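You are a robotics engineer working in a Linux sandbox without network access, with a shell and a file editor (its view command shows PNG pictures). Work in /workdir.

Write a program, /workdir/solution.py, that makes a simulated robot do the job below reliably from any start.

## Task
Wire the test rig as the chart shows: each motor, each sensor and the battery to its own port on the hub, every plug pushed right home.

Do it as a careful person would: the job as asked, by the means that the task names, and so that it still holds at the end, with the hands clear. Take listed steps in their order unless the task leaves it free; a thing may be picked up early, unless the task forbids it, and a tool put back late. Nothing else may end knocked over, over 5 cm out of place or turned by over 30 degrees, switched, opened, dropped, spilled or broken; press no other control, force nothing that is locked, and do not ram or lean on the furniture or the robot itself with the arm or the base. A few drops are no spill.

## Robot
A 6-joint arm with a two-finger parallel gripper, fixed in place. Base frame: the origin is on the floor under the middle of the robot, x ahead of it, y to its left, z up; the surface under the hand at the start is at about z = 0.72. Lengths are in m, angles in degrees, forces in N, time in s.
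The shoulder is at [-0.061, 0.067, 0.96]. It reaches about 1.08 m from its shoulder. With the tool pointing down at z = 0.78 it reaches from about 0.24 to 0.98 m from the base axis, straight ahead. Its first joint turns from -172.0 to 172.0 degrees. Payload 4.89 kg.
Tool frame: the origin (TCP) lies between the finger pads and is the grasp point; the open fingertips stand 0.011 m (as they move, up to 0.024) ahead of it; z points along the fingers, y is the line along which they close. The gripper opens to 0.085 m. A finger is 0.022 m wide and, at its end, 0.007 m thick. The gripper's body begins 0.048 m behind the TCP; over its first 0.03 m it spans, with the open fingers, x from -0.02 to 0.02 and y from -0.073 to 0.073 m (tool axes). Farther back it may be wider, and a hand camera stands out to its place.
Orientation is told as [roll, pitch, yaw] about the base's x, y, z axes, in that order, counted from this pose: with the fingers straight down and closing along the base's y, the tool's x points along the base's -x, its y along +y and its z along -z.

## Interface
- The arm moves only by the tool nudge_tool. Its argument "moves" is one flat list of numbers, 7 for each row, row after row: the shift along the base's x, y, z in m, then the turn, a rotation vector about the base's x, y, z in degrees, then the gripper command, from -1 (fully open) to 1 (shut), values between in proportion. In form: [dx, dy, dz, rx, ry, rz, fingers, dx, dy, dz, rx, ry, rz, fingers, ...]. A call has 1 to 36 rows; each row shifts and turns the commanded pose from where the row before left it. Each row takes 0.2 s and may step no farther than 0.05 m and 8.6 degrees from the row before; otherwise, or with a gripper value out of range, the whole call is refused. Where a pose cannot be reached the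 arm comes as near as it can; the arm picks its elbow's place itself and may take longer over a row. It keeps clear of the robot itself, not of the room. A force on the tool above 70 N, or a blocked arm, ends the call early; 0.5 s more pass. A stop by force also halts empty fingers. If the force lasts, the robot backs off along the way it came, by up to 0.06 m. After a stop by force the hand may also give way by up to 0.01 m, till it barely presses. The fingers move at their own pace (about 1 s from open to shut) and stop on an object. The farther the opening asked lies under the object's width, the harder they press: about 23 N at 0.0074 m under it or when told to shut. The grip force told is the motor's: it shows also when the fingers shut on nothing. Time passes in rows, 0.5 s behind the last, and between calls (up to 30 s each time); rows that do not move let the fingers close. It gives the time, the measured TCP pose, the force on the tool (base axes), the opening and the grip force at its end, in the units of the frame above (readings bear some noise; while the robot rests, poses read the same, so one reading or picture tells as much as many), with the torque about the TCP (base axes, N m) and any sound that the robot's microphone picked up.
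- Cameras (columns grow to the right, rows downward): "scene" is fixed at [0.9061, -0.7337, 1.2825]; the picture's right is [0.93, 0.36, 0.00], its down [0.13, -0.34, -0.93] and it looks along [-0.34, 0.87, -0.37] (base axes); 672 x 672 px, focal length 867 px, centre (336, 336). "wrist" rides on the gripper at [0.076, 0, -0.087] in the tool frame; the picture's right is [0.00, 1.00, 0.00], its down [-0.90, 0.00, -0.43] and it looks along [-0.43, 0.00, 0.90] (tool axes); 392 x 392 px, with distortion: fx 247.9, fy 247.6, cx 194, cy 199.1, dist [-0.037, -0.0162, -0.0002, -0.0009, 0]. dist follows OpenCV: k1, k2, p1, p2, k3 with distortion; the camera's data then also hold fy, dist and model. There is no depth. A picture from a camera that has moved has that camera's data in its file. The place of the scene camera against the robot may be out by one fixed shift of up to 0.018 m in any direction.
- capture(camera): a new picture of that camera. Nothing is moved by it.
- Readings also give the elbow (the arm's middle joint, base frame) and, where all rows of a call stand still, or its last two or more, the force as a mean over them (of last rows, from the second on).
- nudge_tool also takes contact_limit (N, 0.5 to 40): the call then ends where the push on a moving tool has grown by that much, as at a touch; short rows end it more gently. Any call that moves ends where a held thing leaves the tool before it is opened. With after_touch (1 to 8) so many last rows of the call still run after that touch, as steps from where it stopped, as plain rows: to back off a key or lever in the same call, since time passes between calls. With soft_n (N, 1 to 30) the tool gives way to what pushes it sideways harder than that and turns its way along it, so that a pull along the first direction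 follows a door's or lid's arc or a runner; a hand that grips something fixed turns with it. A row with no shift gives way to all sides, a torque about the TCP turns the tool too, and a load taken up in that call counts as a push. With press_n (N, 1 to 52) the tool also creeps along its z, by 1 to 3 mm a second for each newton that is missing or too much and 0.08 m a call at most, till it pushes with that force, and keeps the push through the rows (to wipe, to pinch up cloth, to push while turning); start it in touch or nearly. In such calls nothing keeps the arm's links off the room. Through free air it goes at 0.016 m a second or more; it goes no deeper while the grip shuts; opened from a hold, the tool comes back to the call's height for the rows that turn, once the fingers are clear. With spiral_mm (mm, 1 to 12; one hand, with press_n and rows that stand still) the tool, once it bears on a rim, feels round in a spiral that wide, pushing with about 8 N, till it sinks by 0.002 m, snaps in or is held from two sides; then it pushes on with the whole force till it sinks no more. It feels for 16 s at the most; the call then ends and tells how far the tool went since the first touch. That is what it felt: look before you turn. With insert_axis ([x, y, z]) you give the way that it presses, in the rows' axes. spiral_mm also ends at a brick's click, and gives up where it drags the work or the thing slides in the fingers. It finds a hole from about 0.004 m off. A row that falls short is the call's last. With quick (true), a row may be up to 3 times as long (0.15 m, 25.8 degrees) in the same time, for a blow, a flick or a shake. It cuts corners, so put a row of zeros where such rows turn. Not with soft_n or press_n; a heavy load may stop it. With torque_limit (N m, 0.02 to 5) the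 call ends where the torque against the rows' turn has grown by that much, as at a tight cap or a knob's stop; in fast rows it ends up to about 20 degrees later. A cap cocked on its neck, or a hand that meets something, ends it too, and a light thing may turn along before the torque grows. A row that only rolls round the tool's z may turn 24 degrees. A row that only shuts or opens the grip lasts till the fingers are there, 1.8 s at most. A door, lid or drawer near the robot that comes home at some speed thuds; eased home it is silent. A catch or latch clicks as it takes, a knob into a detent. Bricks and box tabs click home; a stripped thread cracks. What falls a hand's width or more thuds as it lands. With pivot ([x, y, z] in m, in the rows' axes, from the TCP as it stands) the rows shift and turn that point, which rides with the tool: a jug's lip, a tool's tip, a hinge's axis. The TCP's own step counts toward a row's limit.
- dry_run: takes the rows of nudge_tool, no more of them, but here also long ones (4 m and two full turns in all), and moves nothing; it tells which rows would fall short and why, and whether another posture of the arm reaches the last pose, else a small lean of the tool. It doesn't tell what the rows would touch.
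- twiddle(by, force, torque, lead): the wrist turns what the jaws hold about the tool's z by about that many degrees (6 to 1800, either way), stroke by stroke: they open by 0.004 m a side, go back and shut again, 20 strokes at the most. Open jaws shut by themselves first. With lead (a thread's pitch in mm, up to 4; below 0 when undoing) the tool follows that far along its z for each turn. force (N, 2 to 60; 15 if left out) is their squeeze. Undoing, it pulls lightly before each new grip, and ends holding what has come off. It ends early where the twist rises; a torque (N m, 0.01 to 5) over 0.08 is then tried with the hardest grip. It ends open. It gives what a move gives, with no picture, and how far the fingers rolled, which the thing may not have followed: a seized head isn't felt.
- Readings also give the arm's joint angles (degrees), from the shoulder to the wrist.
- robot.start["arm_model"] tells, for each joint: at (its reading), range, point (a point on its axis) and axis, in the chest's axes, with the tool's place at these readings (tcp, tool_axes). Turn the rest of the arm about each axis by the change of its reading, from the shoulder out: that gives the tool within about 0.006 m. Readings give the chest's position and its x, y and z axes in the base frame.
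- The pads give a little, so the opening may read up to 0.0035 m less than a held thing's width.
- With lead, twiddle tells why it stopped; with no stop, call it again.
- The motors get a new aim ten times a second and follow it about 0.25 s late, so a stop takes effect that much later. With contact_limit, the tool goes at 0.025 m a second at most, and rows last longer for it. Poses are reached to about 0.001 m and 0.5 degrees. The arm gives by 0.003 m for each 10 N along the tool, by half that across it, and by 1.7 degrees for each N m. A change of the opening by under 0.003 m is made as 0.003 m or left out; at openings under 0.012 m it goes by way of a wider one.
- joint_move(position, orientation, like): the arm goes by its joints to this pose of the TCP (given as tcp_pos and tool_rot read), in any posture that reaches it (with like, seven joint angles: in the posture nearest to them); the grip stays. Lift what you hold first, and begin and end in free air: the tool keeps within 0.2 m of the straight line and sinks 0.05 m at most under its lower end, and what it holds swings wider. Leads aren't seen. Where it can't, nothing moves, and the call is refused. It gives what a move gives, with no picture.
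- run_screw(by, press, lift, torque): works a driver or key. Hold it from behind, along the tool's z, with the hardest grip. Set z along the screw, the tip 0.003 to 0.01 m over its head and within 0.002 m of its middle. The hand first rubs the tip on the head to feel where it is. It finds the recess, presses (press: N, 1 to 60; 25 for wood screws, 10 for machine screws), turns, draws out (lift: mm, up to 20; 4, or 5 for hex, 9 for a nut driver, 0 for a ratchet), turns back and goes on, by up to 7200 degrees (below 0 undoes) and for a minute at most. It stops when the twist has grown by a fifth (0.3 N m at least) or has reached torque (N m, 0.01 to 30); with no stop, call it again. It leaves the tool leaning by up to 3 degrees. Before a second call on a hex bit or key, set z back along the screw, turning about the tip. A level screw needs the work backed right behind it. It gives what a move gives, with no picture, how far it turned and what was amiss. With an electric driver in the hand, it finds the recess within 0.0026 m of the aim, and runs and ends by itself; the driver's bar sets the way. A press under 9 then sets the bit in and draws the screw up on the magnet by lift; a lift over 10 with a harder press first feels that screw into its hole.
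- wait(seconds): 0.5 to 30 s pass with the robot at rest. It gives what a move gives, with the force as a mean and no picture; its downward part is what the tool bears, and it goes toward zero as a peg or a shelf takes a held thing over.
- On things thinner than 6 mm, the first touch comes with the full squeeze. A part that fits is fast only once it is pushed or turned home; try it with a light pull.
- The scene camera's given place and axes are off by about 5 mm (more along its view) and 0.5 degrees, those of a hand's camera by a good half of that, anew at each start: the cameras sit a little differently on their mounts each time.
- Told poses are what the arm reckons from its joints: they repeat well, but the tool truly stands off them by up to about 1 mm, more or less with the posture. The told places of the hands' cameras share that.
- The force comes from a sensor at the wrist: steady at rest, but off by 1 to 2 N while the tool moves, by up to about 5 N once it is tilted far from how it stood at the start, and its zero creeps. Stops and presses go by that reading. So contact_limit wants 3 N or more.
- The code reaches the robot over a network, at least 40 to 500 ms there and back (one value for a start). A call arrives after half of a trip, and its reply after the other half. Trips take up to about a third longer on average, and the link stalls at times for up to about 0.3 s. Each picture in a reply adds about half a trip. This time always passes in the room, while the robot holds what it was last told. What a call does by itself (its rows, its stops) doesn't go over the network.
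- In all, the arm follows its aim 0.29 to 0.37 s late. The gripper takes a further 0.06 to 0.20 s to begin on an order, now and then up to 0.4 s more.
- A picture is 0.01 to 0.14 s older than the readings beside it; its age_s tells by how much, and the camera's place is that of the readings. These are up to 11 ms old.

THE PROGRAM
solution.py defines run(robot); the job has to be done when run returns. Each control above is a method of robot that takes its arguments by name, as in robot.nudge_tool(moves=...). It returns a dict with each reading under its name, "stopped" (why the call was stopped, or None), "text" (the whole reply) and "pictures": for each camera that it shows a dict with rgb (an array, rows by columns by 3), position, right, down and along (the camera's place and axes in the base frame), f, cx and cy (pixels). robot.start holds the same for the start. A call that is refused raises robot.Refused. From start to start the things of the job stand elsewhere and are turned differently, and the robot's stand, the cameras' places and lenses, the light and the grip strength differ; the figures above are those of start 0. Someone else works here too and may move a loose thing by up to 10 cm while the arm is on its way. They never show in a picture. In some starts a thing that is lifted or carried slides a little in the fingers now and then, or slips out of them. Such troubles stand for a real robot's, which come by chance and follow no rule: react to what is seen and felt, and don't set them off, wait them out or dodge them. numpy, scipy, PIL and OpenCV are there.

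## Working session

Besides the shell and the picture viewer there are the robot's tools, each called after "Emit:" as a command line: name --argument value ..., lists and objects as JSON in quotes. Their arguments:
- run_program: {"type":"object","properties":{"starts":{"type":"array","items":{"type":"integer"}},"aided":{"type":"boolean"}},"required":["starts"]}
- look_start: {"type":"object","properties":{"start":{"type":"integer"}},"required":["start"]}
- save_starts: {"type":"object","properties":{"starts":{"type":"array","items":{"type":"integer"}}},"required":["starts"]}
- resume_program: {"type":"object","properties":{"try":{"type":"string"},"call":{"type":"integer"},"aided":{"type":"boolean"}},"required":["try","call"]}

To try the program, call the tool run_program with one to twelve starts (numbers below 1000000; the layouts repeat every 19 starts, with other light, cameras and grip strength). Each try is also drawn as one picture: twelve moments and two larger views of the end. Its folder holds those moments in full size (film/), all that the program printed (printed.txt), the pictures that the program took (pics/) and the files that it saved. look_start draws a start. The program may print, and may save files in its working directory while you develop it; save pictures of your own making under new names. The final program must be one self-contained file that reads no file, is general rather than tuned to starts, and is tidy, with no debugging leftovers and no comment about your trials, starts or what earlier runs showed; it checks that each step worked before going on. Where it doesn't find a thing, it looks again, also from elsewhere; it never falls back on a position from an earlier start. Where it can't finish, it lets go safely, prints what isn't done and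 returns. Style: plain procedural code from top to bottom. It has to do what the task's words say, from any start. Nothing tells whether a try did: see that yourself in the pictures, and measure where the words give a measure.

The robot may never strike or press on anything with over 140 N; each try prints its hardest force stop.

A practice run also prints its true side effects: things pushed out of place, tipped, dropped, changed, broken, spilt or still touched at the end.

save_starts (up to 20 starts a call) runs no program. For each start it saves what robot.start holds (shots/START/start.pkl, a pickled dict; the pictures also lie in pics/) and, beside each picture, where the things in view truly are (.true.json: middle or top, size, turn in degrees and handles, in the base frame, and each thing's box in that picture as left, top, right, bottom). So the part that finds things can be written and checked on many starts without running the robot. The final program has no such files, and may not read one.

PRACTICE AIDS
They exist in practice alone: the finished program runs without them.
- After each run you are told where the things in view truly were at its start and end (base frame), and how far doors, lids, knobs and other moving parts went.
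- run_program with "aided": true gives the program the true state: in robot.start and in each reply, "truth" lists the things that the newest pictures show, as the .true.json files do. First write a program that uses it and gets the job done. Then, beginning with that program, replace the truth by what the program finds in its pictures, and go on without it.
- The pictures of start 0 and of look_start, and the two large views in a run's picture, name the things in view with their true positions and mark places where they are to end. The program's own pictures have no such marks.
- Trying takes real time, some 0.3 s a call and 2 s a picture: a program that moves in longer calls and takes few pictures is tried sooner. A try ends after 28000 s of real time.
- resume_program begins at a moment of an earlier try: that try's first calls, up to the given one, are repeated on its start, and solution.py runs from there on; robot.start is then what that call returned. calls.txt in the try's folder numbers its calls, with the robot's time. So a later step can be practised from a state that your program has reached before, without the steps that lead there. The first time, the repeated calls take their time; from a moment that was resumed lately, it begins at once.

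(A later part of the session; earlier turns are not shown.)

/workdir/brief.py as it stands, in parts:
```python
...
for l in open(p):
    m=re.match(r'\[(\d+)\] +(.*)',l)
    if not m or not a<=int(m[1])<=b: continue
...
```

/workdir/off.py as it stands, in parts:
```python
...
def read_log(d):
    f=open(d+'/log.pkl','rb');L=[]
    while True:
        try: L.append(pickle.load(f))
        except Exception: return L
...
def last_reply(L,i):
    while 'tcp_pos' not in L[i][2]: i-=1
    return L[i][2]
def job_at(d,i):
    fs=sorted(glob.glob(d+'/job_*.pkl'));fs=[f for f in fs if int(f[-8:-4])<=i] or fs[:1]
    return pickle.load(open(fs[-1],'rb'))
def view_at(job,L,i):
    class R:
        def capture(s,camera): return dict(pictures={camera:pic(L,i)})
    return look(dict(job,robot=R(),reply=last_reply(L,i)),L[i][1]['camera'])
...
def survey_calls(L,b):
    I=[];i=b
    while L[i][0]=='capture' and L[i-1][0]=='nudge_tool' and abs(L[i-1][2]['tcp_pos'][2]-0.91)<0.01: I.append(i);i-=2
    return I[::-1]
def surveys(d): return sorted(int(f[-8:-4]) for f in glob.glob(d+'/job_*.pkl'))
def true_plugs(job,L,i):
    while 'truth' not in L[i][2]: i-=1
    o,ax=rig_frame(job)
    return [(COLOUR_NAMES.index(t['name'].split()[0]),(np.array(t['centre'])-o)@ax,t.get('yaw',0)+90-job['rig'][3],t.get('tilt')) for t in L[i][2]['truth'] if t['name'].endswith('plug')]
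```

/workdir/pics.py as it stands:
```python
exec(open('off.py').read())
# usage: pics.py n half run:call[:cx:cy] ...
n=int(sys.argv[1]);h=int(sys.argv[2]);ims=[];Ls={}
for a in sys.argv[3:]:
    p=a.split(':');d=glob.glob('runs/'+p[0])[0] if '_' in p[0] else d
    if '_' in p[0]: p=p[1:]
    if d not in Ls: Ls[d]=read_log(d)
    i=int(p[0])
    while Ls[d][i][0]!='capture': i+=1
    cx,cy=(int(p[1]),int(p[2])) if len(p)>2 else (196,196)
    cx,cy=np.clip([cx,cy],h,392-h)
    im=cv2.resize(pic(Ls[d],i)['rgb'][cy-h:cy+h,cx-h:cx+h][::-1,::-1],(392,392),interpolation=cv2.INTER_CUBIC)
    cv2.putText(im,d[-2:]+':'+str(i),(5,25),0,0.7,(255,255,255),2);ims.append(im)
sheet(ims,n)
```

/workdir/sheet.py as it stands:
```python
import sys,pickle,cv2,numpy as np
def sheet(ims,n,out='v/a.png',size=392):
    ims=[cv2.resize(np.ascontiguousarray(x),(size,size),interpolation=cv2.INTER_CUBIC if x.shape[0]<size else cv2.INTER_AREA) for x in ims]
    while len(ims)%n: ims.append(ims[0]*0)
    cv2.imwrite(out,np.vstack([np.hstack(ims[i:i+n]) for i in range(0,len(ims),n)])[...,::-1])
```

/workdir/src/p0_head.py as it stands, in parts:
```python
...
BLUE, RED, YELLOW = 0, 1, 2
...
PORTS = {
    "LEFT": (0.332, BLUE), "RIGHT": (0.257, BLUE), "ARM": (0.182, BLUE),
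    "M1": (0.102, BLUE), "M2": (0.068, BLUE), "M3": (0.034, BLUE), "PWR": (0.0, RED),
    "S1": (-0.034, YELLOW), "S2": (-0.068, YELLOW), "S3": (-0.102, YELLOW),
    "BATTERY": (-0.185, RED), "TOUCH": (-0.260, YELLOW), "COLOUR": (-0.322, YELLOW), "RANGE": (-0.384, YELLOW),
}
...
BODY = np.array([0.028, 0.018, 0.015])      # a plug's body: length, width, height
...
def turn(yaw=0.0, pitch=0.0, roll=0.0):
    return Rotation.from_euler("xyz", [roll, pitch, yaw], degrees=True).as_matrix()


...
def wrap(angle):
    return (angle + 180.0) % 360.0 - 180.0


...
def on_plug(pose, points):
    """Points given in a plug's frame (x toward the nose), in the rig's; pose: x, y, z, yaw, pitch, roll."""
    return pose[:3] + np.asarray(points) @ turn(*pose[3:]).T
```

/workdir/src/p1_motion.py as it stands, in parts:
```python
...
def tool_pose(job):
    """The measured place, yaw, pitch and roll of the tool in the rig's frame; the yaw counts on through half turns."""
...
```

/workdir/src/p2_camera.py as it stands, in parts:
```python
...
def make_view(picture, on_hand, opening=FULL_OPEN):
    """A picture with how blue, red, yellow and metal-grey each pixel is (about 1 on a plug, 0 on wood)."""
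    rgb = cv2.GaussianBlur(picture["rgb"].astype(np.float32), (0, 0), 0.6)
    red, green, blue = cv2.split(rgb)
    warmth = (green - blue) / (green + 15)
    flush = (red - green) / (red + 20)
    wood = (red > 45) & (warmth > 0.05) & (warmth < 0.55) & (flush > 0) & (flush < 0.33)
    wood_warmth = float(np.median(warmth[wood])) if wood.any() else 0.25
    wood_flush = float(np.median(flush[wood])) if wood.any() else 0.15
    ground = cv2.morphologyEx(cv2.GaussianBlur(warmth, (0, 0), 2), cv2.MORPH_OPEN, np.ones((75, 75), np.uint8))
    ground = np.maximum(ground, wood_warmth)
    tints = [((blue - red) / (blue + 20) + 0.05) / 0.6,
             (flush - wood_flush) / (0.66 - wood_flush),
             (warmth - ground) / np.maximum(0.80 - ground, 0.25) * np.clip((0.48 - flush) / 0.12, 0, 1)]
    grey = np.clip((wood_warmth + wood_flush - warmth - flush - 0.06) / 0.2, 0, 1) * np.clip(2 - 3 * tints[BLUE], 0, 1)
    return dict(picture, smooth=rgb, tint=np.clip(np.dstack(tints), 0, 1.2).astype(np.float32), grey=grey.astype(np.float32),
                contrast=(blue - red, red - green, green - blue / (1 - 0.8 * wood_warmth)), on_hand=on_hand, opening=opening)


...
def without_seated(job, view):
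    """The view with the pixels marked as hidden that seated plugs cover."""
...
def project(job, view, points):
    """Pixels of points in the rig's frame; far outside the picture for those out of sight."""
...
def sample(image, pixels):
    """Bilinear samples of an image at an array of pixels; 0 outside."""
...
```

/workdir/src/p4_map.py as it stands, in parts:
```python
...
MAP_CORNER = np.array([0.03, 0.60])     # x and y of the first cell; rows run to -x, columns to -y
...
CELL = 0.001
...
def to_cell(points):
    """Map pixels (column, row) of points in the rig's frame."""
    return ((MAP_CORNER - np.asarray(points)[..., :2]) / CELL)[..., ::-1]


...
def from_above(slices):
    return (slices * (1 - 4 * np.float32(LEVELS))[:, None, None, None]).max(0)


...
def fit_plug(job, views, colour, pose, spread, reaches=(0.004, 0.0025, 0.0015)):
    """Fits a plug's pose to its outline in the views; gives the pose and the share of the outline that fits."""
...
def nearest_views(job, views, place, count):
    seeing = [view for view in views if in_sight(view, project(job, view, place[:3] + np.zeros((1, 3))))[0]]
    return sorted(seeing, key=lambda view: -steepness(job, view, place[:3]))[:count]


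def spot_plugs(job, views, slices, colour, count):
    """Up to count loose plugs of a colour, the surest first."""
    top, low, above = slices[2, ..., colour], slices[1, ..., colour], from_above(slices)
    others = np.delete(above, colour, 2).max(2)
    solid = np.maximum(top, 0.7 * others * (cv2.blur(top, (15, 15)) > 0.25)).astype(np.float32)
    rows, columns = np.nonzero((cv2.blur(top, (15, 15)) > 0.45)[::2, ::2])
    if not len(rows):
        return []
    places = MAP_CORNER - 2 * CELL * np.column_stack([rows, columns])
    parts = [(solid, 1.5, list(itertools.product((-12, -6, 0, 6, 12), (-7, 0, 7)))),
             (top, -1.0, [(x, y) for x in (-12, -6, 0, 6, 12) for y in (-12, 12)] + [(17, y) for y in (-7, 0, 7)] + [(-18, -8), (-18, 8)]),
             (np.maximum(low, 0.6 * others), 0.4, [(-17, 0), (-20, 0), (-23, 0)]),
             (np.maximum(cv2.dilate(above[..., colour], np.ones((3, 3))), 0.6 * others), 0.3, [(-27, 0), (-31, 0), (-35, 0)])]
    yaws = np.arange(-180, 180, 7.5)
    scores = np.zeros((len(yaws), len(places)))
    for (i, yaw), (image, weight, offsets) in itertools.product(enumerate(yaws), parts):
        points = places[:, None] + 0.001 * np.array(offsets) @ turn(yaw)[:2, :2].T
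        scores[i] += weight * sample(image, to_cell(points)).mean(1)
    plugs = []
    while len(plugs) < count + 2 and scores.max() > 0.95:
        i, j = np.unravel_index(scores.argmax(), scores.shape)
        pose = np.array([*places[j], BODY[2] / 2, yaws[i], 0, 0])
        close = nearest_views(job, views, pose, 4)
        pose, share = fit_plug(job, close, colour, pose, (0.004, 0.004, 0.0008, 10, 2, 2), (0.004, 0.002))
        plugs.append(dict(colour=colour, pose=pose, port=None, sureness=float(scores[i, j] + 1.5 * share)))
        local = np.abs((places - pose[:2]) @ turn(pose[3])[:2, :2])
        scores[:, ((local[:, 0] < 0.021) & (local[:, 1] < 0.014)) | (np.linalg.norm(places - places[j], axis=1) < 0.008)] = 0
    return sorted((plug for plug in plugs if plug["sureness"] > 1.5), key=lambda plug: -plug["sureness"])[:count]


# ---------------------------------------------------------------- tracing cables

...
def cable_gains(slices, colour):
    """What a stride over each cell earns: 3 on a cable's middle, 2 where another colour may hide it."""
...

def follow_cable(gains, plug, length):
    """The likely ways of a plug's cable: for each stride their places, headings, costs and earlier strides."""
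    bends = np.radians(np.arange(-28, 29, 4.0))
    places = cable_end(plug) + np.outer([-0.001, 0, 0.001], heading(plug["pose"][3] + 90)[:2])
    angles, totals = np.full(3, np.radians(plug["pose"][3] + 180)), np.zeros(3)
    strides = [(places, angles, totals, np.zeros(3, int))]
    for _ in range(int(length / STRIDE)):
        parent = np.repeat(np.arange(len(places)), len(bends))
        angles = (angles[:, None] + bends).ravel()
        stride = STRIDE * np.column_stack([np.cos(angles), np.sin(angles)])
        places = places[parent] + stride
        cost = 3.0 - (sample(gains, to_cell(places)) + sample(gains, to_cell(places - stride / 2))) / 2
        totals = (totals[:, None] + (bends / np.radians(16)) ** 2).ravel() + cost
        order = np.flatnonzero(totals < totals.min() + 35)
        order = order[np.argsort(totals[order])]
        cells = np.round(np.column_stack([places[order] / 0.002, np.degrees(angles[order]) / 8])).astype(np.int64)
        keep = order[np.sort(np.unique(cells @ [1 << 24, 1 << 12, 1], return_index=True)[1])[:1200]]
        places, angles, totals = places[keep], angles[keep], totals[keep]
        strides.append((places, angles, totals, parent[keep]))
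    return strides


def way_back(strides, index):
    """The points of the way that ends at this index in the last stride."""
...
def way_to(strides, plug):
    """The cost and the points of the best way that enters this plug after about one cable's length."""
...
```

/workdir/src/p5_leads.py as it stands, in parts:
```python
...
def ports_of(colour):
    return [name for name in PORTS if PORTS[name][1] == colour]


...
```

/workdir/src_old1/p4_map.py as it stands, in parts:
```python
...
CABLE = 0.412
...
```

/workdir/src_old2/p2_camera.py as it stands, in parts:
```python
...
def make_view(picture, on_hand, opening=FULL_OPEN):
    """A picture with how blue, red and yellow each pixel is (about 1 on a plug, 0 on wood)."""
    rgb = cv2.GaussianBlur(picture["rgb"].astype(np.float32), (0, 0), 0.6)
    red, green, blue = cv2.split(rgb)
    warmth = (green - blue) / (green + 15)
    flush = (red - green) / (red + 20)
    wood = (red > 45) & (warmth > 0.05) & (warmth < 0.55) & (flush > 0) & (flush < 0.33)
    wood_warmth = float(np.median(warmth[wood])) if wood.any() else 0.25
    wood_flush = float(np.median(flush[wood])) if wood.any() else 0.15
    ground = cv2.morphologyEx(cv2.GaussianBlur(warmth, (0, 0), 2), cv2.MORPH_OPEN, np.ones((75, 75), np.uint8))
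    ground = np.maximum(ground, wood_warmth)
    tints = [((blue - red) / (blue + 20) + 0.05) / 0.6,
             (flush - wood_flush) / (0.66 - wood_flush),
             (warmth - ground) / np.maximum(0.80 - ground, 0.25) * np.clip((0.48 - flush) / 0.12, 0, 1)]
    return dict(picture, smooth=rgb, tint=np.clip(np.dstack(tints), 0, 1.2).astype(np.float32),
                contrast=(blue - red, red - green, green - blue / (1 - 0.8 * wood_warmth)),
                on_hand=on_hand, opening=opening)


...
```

View /workdir/v/a.png

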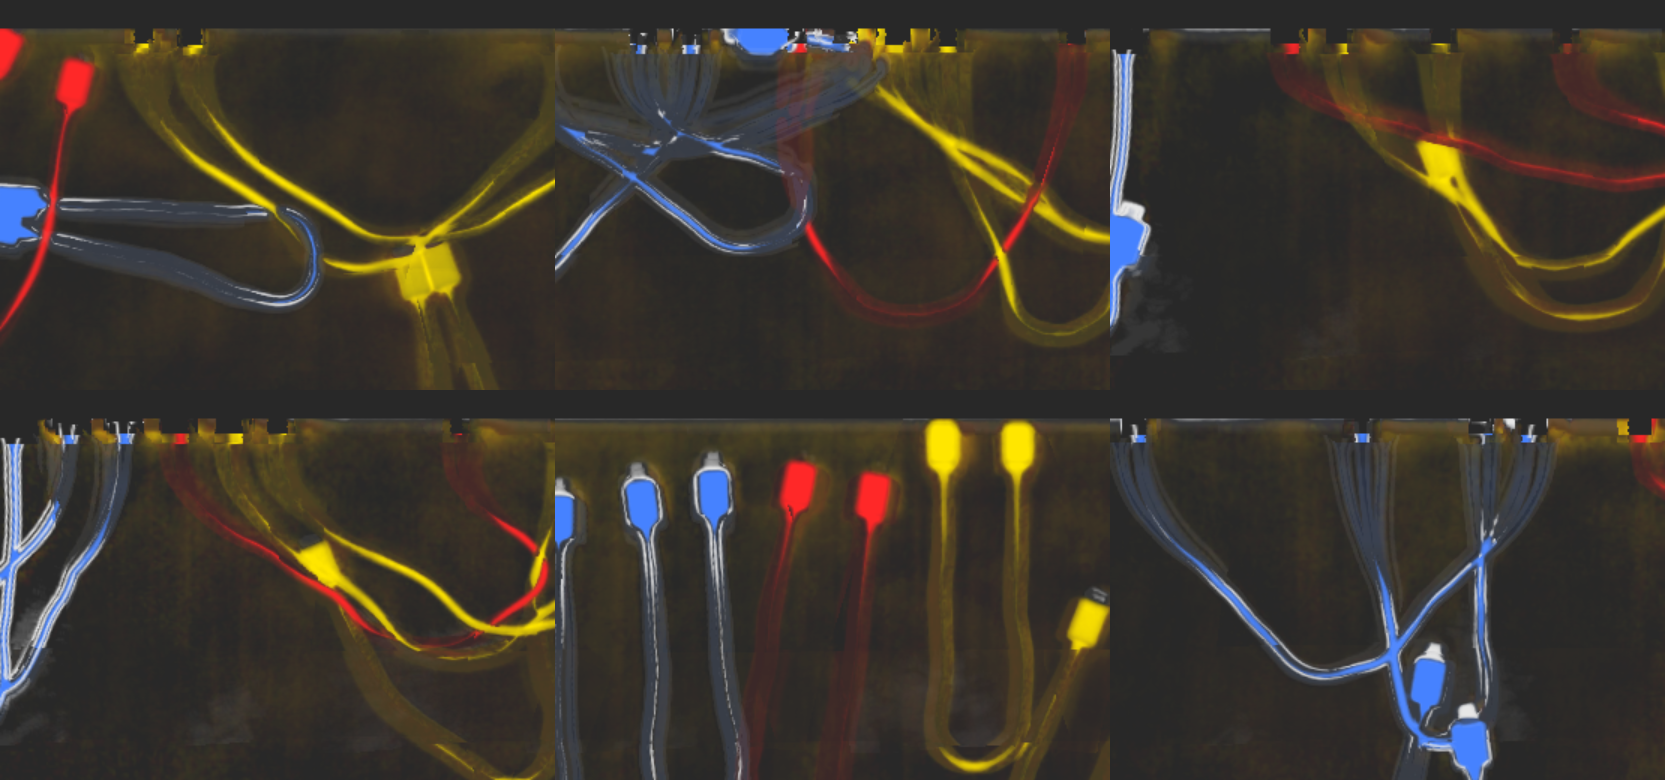

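```bash
cd /workdir; python3 - <<'E'
p='src/p2_camera.py';s=open(p).read()
s=s.replace("blue, red, yellow and metal-grey each","blue, red and yellow each")
s=s.replace('''    grey = np.clip((wood_warmth + wood_flush - warmth - flush - 0.06) / 0.2, 0, 1) * np.clip(2 - 3 * tints[BLUE], 0, 1)\n''','').replace(" grey=grey.astype(np.float32),","")
open(p,'w').write(s)
s=open('src_old2/p4_map.py').read()
old=s[s.index('def spot_plugs'):s.index('# ---------------------------------------------------------------- tracing cables')]
new='''def likely_poses(slices, colour, most):
    """The poses at which the map looks most like a plug of this colour, each with a score."""
    top, low, above = slices[2, ..., colour], slices[1, ..., colour], from_above(slices)
    others = np.delete(above, colour, 2).max(2)
    solid = np.maximum(top, 0.7 * others * (cv2.blur(top, (15, 15)) > 0.25)).astype(np.float32)
    rows, columns = np.nonzero((cv2.blur(top, (15, 15)) > 0.42)[::2, ::2])
    if not len(rows):
        return []
    places = MAP_CORNER - 2 * CELL * np.column_stack([rows, columns])
    parts = [(solid, 1.5, list(itertools.product((-12, -6, 0, 6, 12), (-7, 0, 7)))),
             (top, -0.45, list(itertools.product((-12, -6, 0, 6, 12), (-12, 12)))),
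             (top, -0.3, [(17, -7), (17, 0), (17, 7)]),
             (top, -0.45, list(itertools.product((-17, -21), (-8, 8)))),
             (np.maximum(low, 0.6 * others), 0.6, [(-16, -2.5), (-16, 2.5), (-19, -2), (-19, 2), (-22, 0)]),
             (np.maximum(cv2.dilate(above[..., colour], np.ones((3, 3))), 0.6 * others), 0.3, [(-27, 0), (-31, 0), (-35, 0)])]
    yaws = np.arange(-180, 180, 6.0)
    scores = np.zeros((len(yaws), len(places)))
    for (i, yaw), (image, weight, offsets) in itertools.product(enumerate(yaws), parts):
        points = places[:, None] + 0.001 * np.array(offsets) @ turn(yaw)[:2, :2].T
        scores[i] += weight * sample(image, to_cell(points)).mean(1)
    found = []
    while len(found) < most and scores.max() > 1.0:
        i, j = np.unravel_index(scores.argmax(), scores.shape)
        found.append((float(scores[i, j]), np.array([*places[j], BODY[2] / 2, yaws[i], 0, 0])))
        away = np.linalg.norm(places - places[j], axis=1)
        scores[np.ix_(np.abs(wrap(yaws - yaws[i])) < 40, away < 0.012)] = 0
        scores[:, away < (0.014 if found[-1][0] > 1.95 else 0)] = 0
    return found


def overlap(first, second):
    """The share of a plug's body that another one covers, seen from above."""
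    boxes = [((1000 * pose[0], 1000 * pose[1]), (1000 * BODY[0], 1000 * BODY[1]), pose[3]) for pose in (first, second)]
    corners = cv2.rotatedRectangleIntersection(*boxes)[1]
    return 0.0 if corners is None else cv2.contourArea(cv2.convexHull(corners)) / (1e6 * BODY[0] * BODY[1])


def spot_plugs(job, views, slices, colour, count):
    """Up to count loose plugs of a colour, judged by shape, by outline and by a cable that is no finished lead's."""
    gains, candidates, plugs = spare_gains(job, slices, colour), [], []
    for score, pose in likely_poses(slices, colour, 2 * count + 6):
        if any(plug["sureness"] > 3.6 and overlap(plug["pose"], pose) > 0.25 for plug in candidates):
            continue
        pose, share = fit_plug(job, nearest_views(job, views, pose, 4), colour, pose, (0.004, 0.004, 0.0008, 8, 2, 2), (0.004, 0.002))
        plug = dict(colour=colour, pose=pose, port=None)
        strides = follow_cable(gains, plug, 0.12)
        tail = max(1 - strides[14][2][0] / 30, 0.0)
        candidates.append(dict(plug, sureness=score + 1.2 * share + tail, cable=way_back(strides, 0), parts=(score, share, tail)))
    for plug in sorted(candidates, key=lambda plug: -plug["sureness"]):
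        if plug["sureness"] > 2.0 and all(overlap(plug["pose"], other["pose"]) < 0.25 for other in plugs):
            plugs.append(plug)
    job["cands"] = candidates, plugs
    return plugs[:count]


'''
s=s.replace(old,new)
s=s.replace('''def follow_cable(''','''def spare_gains(job, slices, colour):
    """The gains with less to earn along the leads that are plugged in at both ends."""
    gains = cable_gains(slices, colour)
    limit = np.full_like(gains, 3.0)
    for plug in job["plugs"].get(colour, ()):
        if plug["port"] in job["seated"] and plug["mate"]["port"] in job["seated"] and plug["port"] < plug["mate"]["port"]:
            cost, way = way_to(follow_cable(gains, plug, CABLE + 0.04), plug["mate"])
            if cost < 80:
                cv2.polylines(limit, [np.round(to_cell(way)).astype(np.int32)], False, 1.5, 5)
    return np.minimum(gains, limit)


def follow_cable(''')
open('src/p4_map.py','w').write(s)
E
cat > c4.py <<'E'
exec(open('off.py').read())
for d in sys.argv[1:]:
    L=read_log(d)
    for b in surveys(d)[:26]:
        f='cache/%s_%04d.npz'%(d.split('/')[1],b)
        if not os.path.exists(f): continue
        job=job_at(d,b);V=[without_seated(job,view_at(job,L,i)) for i in survey_calls(L,b)]
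        s=np.load(f)['s']/np.float32(255);T=true_plugs(job,L,b)
        line=[l for l in open(d+'/printed.txt' if not os.path.exists(d+'/notes.txt') else d+'/notes.txt') if l.startswith('[%d] survey'%b)][0]
        out=''
        for c in (0,1,2):
            n=len(set(ports_of(c))-set(job['seated']))
            if not n or ' %s['%'BRY'[c] not in line: continue
            t0=time.time();P=spot_plugs(job,V,s,c,n);C,A=job['cands']
            txt=[]
            for p in P:
                tt=[(np.linalg.norm(t[1][:2]-p['pose'][:2]),abs(wrap(t[2]-p['pose'][3]))) for t in T if t[0]==c]
                e=min(tt);flag='' if (e[0]<0.007 and min(e[1],180-e[1])<10) or (c==2 and e[0]>0.016) else '!(%.0f,%.0f)'%(e[0]*1e3,e[1])
                if p['sureness']<3.6 or flag: txt.append('%.1f%s[%.0f %.0f %.0f|%.1f %.1f %.1f]'%(p['sureness'],flag,*p['pose'][:2]*1e3,p['pose'][3],*p['parts']))
            rival=max([(q['sureness']-min([p['sureness'] for p in P if overlap(p['pose'],q['pose'])>=.25] or [P[-1]['sureness']])) for q in C if not any(q is p or (np.linalg.norm(q['pose'][:2]-p['pose'][:2])<0.006 and abs(wrap(q['pose'][3]-p['pose'][3]))<15) for p in P)] or [-9]) if P else 0
            if txt or len(P)<n or rival>-0.8: out+=' %s%d/%d %s riv%.1f'%('BRY'[c],len(P),n,' '.join(txt),rival)
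        if out: print(d[9:],b,out,flush=True)
E
(python3 c4.py runs/008_start0 runs/008_start2 > v/o1.txt & python3 c4.py runs/008_start12 runs/008_start15 > v/o2.txt; wait); cat v/o1.txt v/o2.txt
```

```text
start0 58  Y6/6 3.5[-189 -232 7|1.6 0.8 1.0] 3.4[-182 -282 7|1.4 0.8 1.0] riv-0.7
start0 97  Y5/5 3.5[-183 -282 7|1.6 0.8 1.0] 3.5[-189 -232 7|1.7 0.7 1.0] riv-0.9
start0 147  B6/6 3.6[-121 60 73|2.0 0.6 0.9] riv-1.2 Y4/4 3.6[-189 -232 7|1.6 0.8 1.0] 3.4[-183 -282 7|1.5 0.8 1.0] riv-0.6
start0 189  B5/5 3.5[-121 60 73|1.9 0.6 0.8] riv-0.7
start0 235  B4/4 3.6[-121 60 73|2.0 0.6 0.9] riv-1.2 Y4/4 3.6[-189 -232 8|1.7 0.8 1.0] 3.3[-182 -282 7|1.4 0.8 1.0] riv-0.8
start0 298  Y3/3 3.0[-175 -242 12|1.3 0.6 1.0] 3.0[-186 -225 7|1.4 0.5 1.0] riv-0.4
start0 369  B4/4 3.5[-124 50 86|1.8 0.7 0.9] riv-1.2 Y2/2 3.0[-168 -233 20|1.4 0.6 1.0] 3.0[-173 -215 14|1.4 0.5 1.0] riv-0.4
start0 509  B4/4 3.3[-140 28 72|2.1 0.6 0.5] riv-1.2 Y2/2 3.0[-168 -233 20|1.4 0.6 1.0] 3.0[-172 -215 14|1.4 0.5 1.0] riv-0.5
start0 549  B3/3 3.3[-140 28 71|2.0 0.6 0.6] riv-1.0
start0 619  B2/2 3.3[-141 28 71|2.0 0.6 0.6] riv-1.0 Y2/2 3.1[-168 -233 20|1.4 0.6 1.0] 3.0[-173 -215 14|1.4 0.5 1.0] riv-0.5
start0 681  B2/2 3.5[-135 -0 100|1.7 0.6 1.0] 3.0[-107 -8 109|1.4 0.6 0.9] riv-0.9 Y2/2 3.3[-54 -358 -18|1.8 0.9 0.5] 3.2[-174 -215 15|1.4 0.6 1.0] riv-0.1
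start0 722  B2/2 3.6[-135 0 98|1.8 0.7 1.0] 3.3[-107 -7 109|1.5 0.7 0.9] riv-0.7 Y2/2  riv-0.5
start0 765  Y1/1  riv-0.5
start0 812  B2/2 3.6[-135 0 98|1.8 0.6 1.0] 3.2[-107 -7 110|1.5 0.7 0.9] riv-0.6
start0 897  B1/1 3.4[-11 23 88|1.9 0.8 0.6] riv-0.7
start0 930  B1/1 3.4[-12 25 89|2.0 0.8 0.6] riv-1.0
start2 97  Y5/5 3.5[-151 -331 22|1.5 0.9 1.0] 3.4[-171 -285 24|1.6 0.7 1.0] riv-0.6
start2 418  Y2/2 3.4[-95 -100 23|1.7 0.8 0.7] riv-1.0
start2 459  Y1/1 2.7[-95 -99 23|1.6 0.5 0.4] riv-0.2
start2 499  Y1/1 3.2[-75 -55 49|1.7 0.7 0.7] riv-0.5
start2 801  B2/2  riv-0.6
start12 58  Y6/6 3.4[-188 -185 23|1.7 0.6 1.0] riv-0.5
start12 140  Y6/6 3.6[-188 -186 22|1.7 0.8 1.0] riv-1.1
start12 226  Y6/6 3.6[-188 -186 22|1.7 0.7 1.0] riv-1.1
start12 291  B3/3 3.5[-107 81 -16|2.0 0.8 0.6] riv-0.9
start12 368  Y6/6 3.6[-188 -186 22|1.7 0.8 1.0] riv-1.1
start12 408  Y5/5 3.4[-152 -358 27|1.6 0.7 1.0] 3.4[-188 -186 25|1.7 0.6 1.0] riv-0.7
start12 441  Y5/5 3.4[-153 -358 27|1.6 0.7 1.0] riv-0.7
start12 862  Y1/1 3.4[-107 -93 29|1.7 0.6 0.9] riv-1.0
start15 541  Y5/5 3.6[-116 -172 27|1.7 0.8 1.0] riv-1.2
start15 1436  Y3/3 3.6[-26 -98 -1|1.7 0.9 0.9] riv-0.8
```

```bash
cd /workdir; python3 pics.py 4 50 009_start0:67:196:215 74:196:215 009_start15:69:196:215 76:196:215 && echo ok
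```

```text
ok
```

View /workdir/v/a.png

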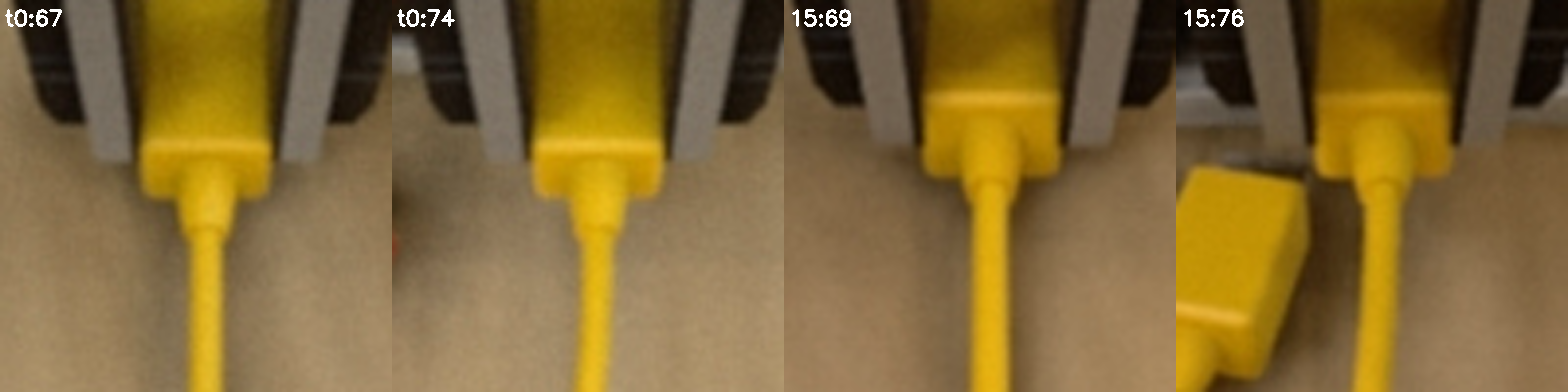

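```bash
cd /workdir; cat > c5.py <<'E'
exec(open('off.py').read())
import re
def rear_offset(job, view, colour, held):
    tool = tool_pose(job)
    offsets = np.arange(-0.014, 0.0121, 0.00025)
    lines = np.stack(np.meshgrid(offsets - BODY[0] / 2, (-0.007, -0.006, 0.006, 0.007), [0.0005 - BODY[2] / 2]), -1)[:, :, 0]
    tint = sample(view["tint"][..., colour], project(job, view, on_plug(tool, on_plug(held, lines))))
    sums = np.cumsum(np.clip(tint / np.median(tint[:, -8:]).clip(0.4), 0, 1).mean(0))
    rises = (sums[16:] - 2 * sums[8:-8] + sums[:-16]) / 8
    return offsets[8 + rises.argmax()], rises.max()
for d in ('runs/008_start0','runs/008_start2','runs/008_start12','runs/008_start15'):
    L=read_log(d);out=[]
    for l in open(d+'/printed.txt'):
        m=re.match(r'\[(\d+)\] +(.*)',l)
        if not m or int(m[1])>1100: continue
        i=int(m[1]);t=m[2]
        if t.startswith('t='): name=t.split()[1]
        if t.startswith('opening'): held=np.array([float(x) for x in re.search(r'\[(.*)\]',t)[1].split()])*[1e-3,1e-3,1e-3,1,1,1]
        if t.startswith(('bias','aim')):
            job=job_at(d,i);job['reply']=last_reply(L,i)
            o,r=rear_offset(job,view_at(job,L,i),PORTS[name][1],held)
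            out.append(('\n%d%s '%(i,'BRY'[PORTS[name][1]]) if t.startswith('bias') else '')+'%.1f(%.1f)'%(o*1e3,r))
    print(d,' '.join(out).replace(' \n',' | ').replace('\n',''))
E
python3 c5.py
```

```text
runs/008_start0 71Y 0.0(0.5) 1.0(0.7) | 111Y 0.5(0.5) 1.0(0.6) | 160B 1.3(0.8) 1.5(0.8) | 202B 0.8(0.7) 0.8(0.7) | 249Y 0.3(0.5) 0.8(0.6) | 314Y -0.2(0.5) 0.5(0.6) | 382R 0.5(0.7) 0.8(0.7) | 453R 0.3(0.6) 1.0(0.7) | 522B 1.0(0.7) 1.0(0.7) | 564B 1.0(0.8) 1.8(0.8) | 738Y 0.3(0.5) 0.8(0.6) | 781Y 0.3(0.5) 1.3(0.6) | 866B 0.5(0.8) 1.3(0.8) | 1015B 1.3(0.8) 1.5(0.8)
runs/008_start2 71Y 0.5(0.5) 0.5(0.6) | 111Y 0.8(0.5) 1.0(0.6) | 160R 0.8(0.7) 0.8(0.7) | 201R 0.8(0.7) 1.5(0.7) | 249B 0.8(0.7) 1.5(0.7) | 291B 1.0(0.7) 1.3(0.7) | 339Y 0.5(0.4) 1.5(0.6) | 381Y -0.2(0.4) 1.0(0.6) | 431Y 0.8(0.5) 1.0(0.6) | 547Y -0.2(0.5) 0.8(0.6) | 597B 1.0(0.7) 1.3(0.7) | 670B 0.3(0.8) 0.3(0.7) | 742B 1.0(0.5) 1.8(0.6) 0.8(0.6) 0.3(0.6) 0.3(0.6) 0.3(0.6) 0.5(0.6) 0.8(0.6) | 817B 0.8(0.7) 0.8(0.7) | 857B 1.0(0.7) | 895B 0.3(0.8) 0.8(0.7)
runs/008_start12 71R 0.3(0.7) 0.3(0.7) | 106R 0.3(0.6) 0.5(0.7) | 156B 0.8(0.8) 1.5(0.8) | 192B 1.0(0.8) 1.3(0.8) | 239B 1.0(0.8) 1.0(0.8) | 276B 4.3(0.6) | 305B 3.0(0.8) | 334B 2.5(0.8) 3.0(0.8) | 382Y 0.3(0.6) 0.8(0.7) | 422Y 6.3(0.4) | 457Y -0.7(0.4) 0.5(0.6) 0.5(0.7) | 512B 0.5(0.8) 0.3(0.7) | 634B 0.5(0.8) 0.5(0.8) | 684Y 0.3(0.6) 0.8(0.7) | 790Y -0.5(0.5) 0.3(0.7) | 836Y -6.7(0.3) 0.3(0.7) | 909Y 0.0(0.4) 0.0(0.7)
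runs/008_start15 78R 0.5(0.7) 1.0(0.7) | 116R 0.0(0.7) 0.5(0.7) 1.0(0.7) | 165B 1.0(0.8) 1.3(0.8) | 203B 1.3(0.8) 1.8(0.8) | 249B 1.3(0.8) 1.3(0.8) | 289B 1.3(0.8) 1.5(0.8) | 332B 1.0(0.8) 1.5(0.8) | 399B 1.0(0.8) 1.0(0.8) 1.0(0.8) 0.8(0.8) 0.5(0.8) 0.3(0.8) 0.5(0.8) 0.3(0.8) | 472B 1.3(0.8) 1.5(0.8) | 515Y 0.3(0.5) 0.8(0.6) | 555Y 0.3(0.3) 1.5(0.2) | 597Y 0.3(0.4) 1.0(0.6) 1.3(0.6) 1.3(0.6) 1.0(0.6) 1.3(0.6) 1.3(0.6) 0.8(0.6) | 685Y 0.0(0.5) 0.8(0.6) 0.5(0.6) 0.5(0.6) 0.3(0.6) 0.0(0.6) 0.3(0.6) 0.5(0.6) | 773Y 0.5(0.5) 0.5(0.7) 0.8(0.6) 1.0(0.6) 0.8(0.6) 0.8(0.6) 1.3(0.6) 1.0(0.6) | 862Y 0.5(0.4) 0.8(0.5) | 903Y 0.3(0.6) 1.0(0.6) 1.0(0.6) 0.8(0.6) 0.8(0.6) 1.3(0.6) 1.3(0.6) 0.8(0.6) | 990Y 0.5(0.6) 0.8(0.6) 0.8(0.6) 0.8(0.6) 0.8(0.6) 0.5(0.6) 0.8(0.6) 1.0(0.6)
```

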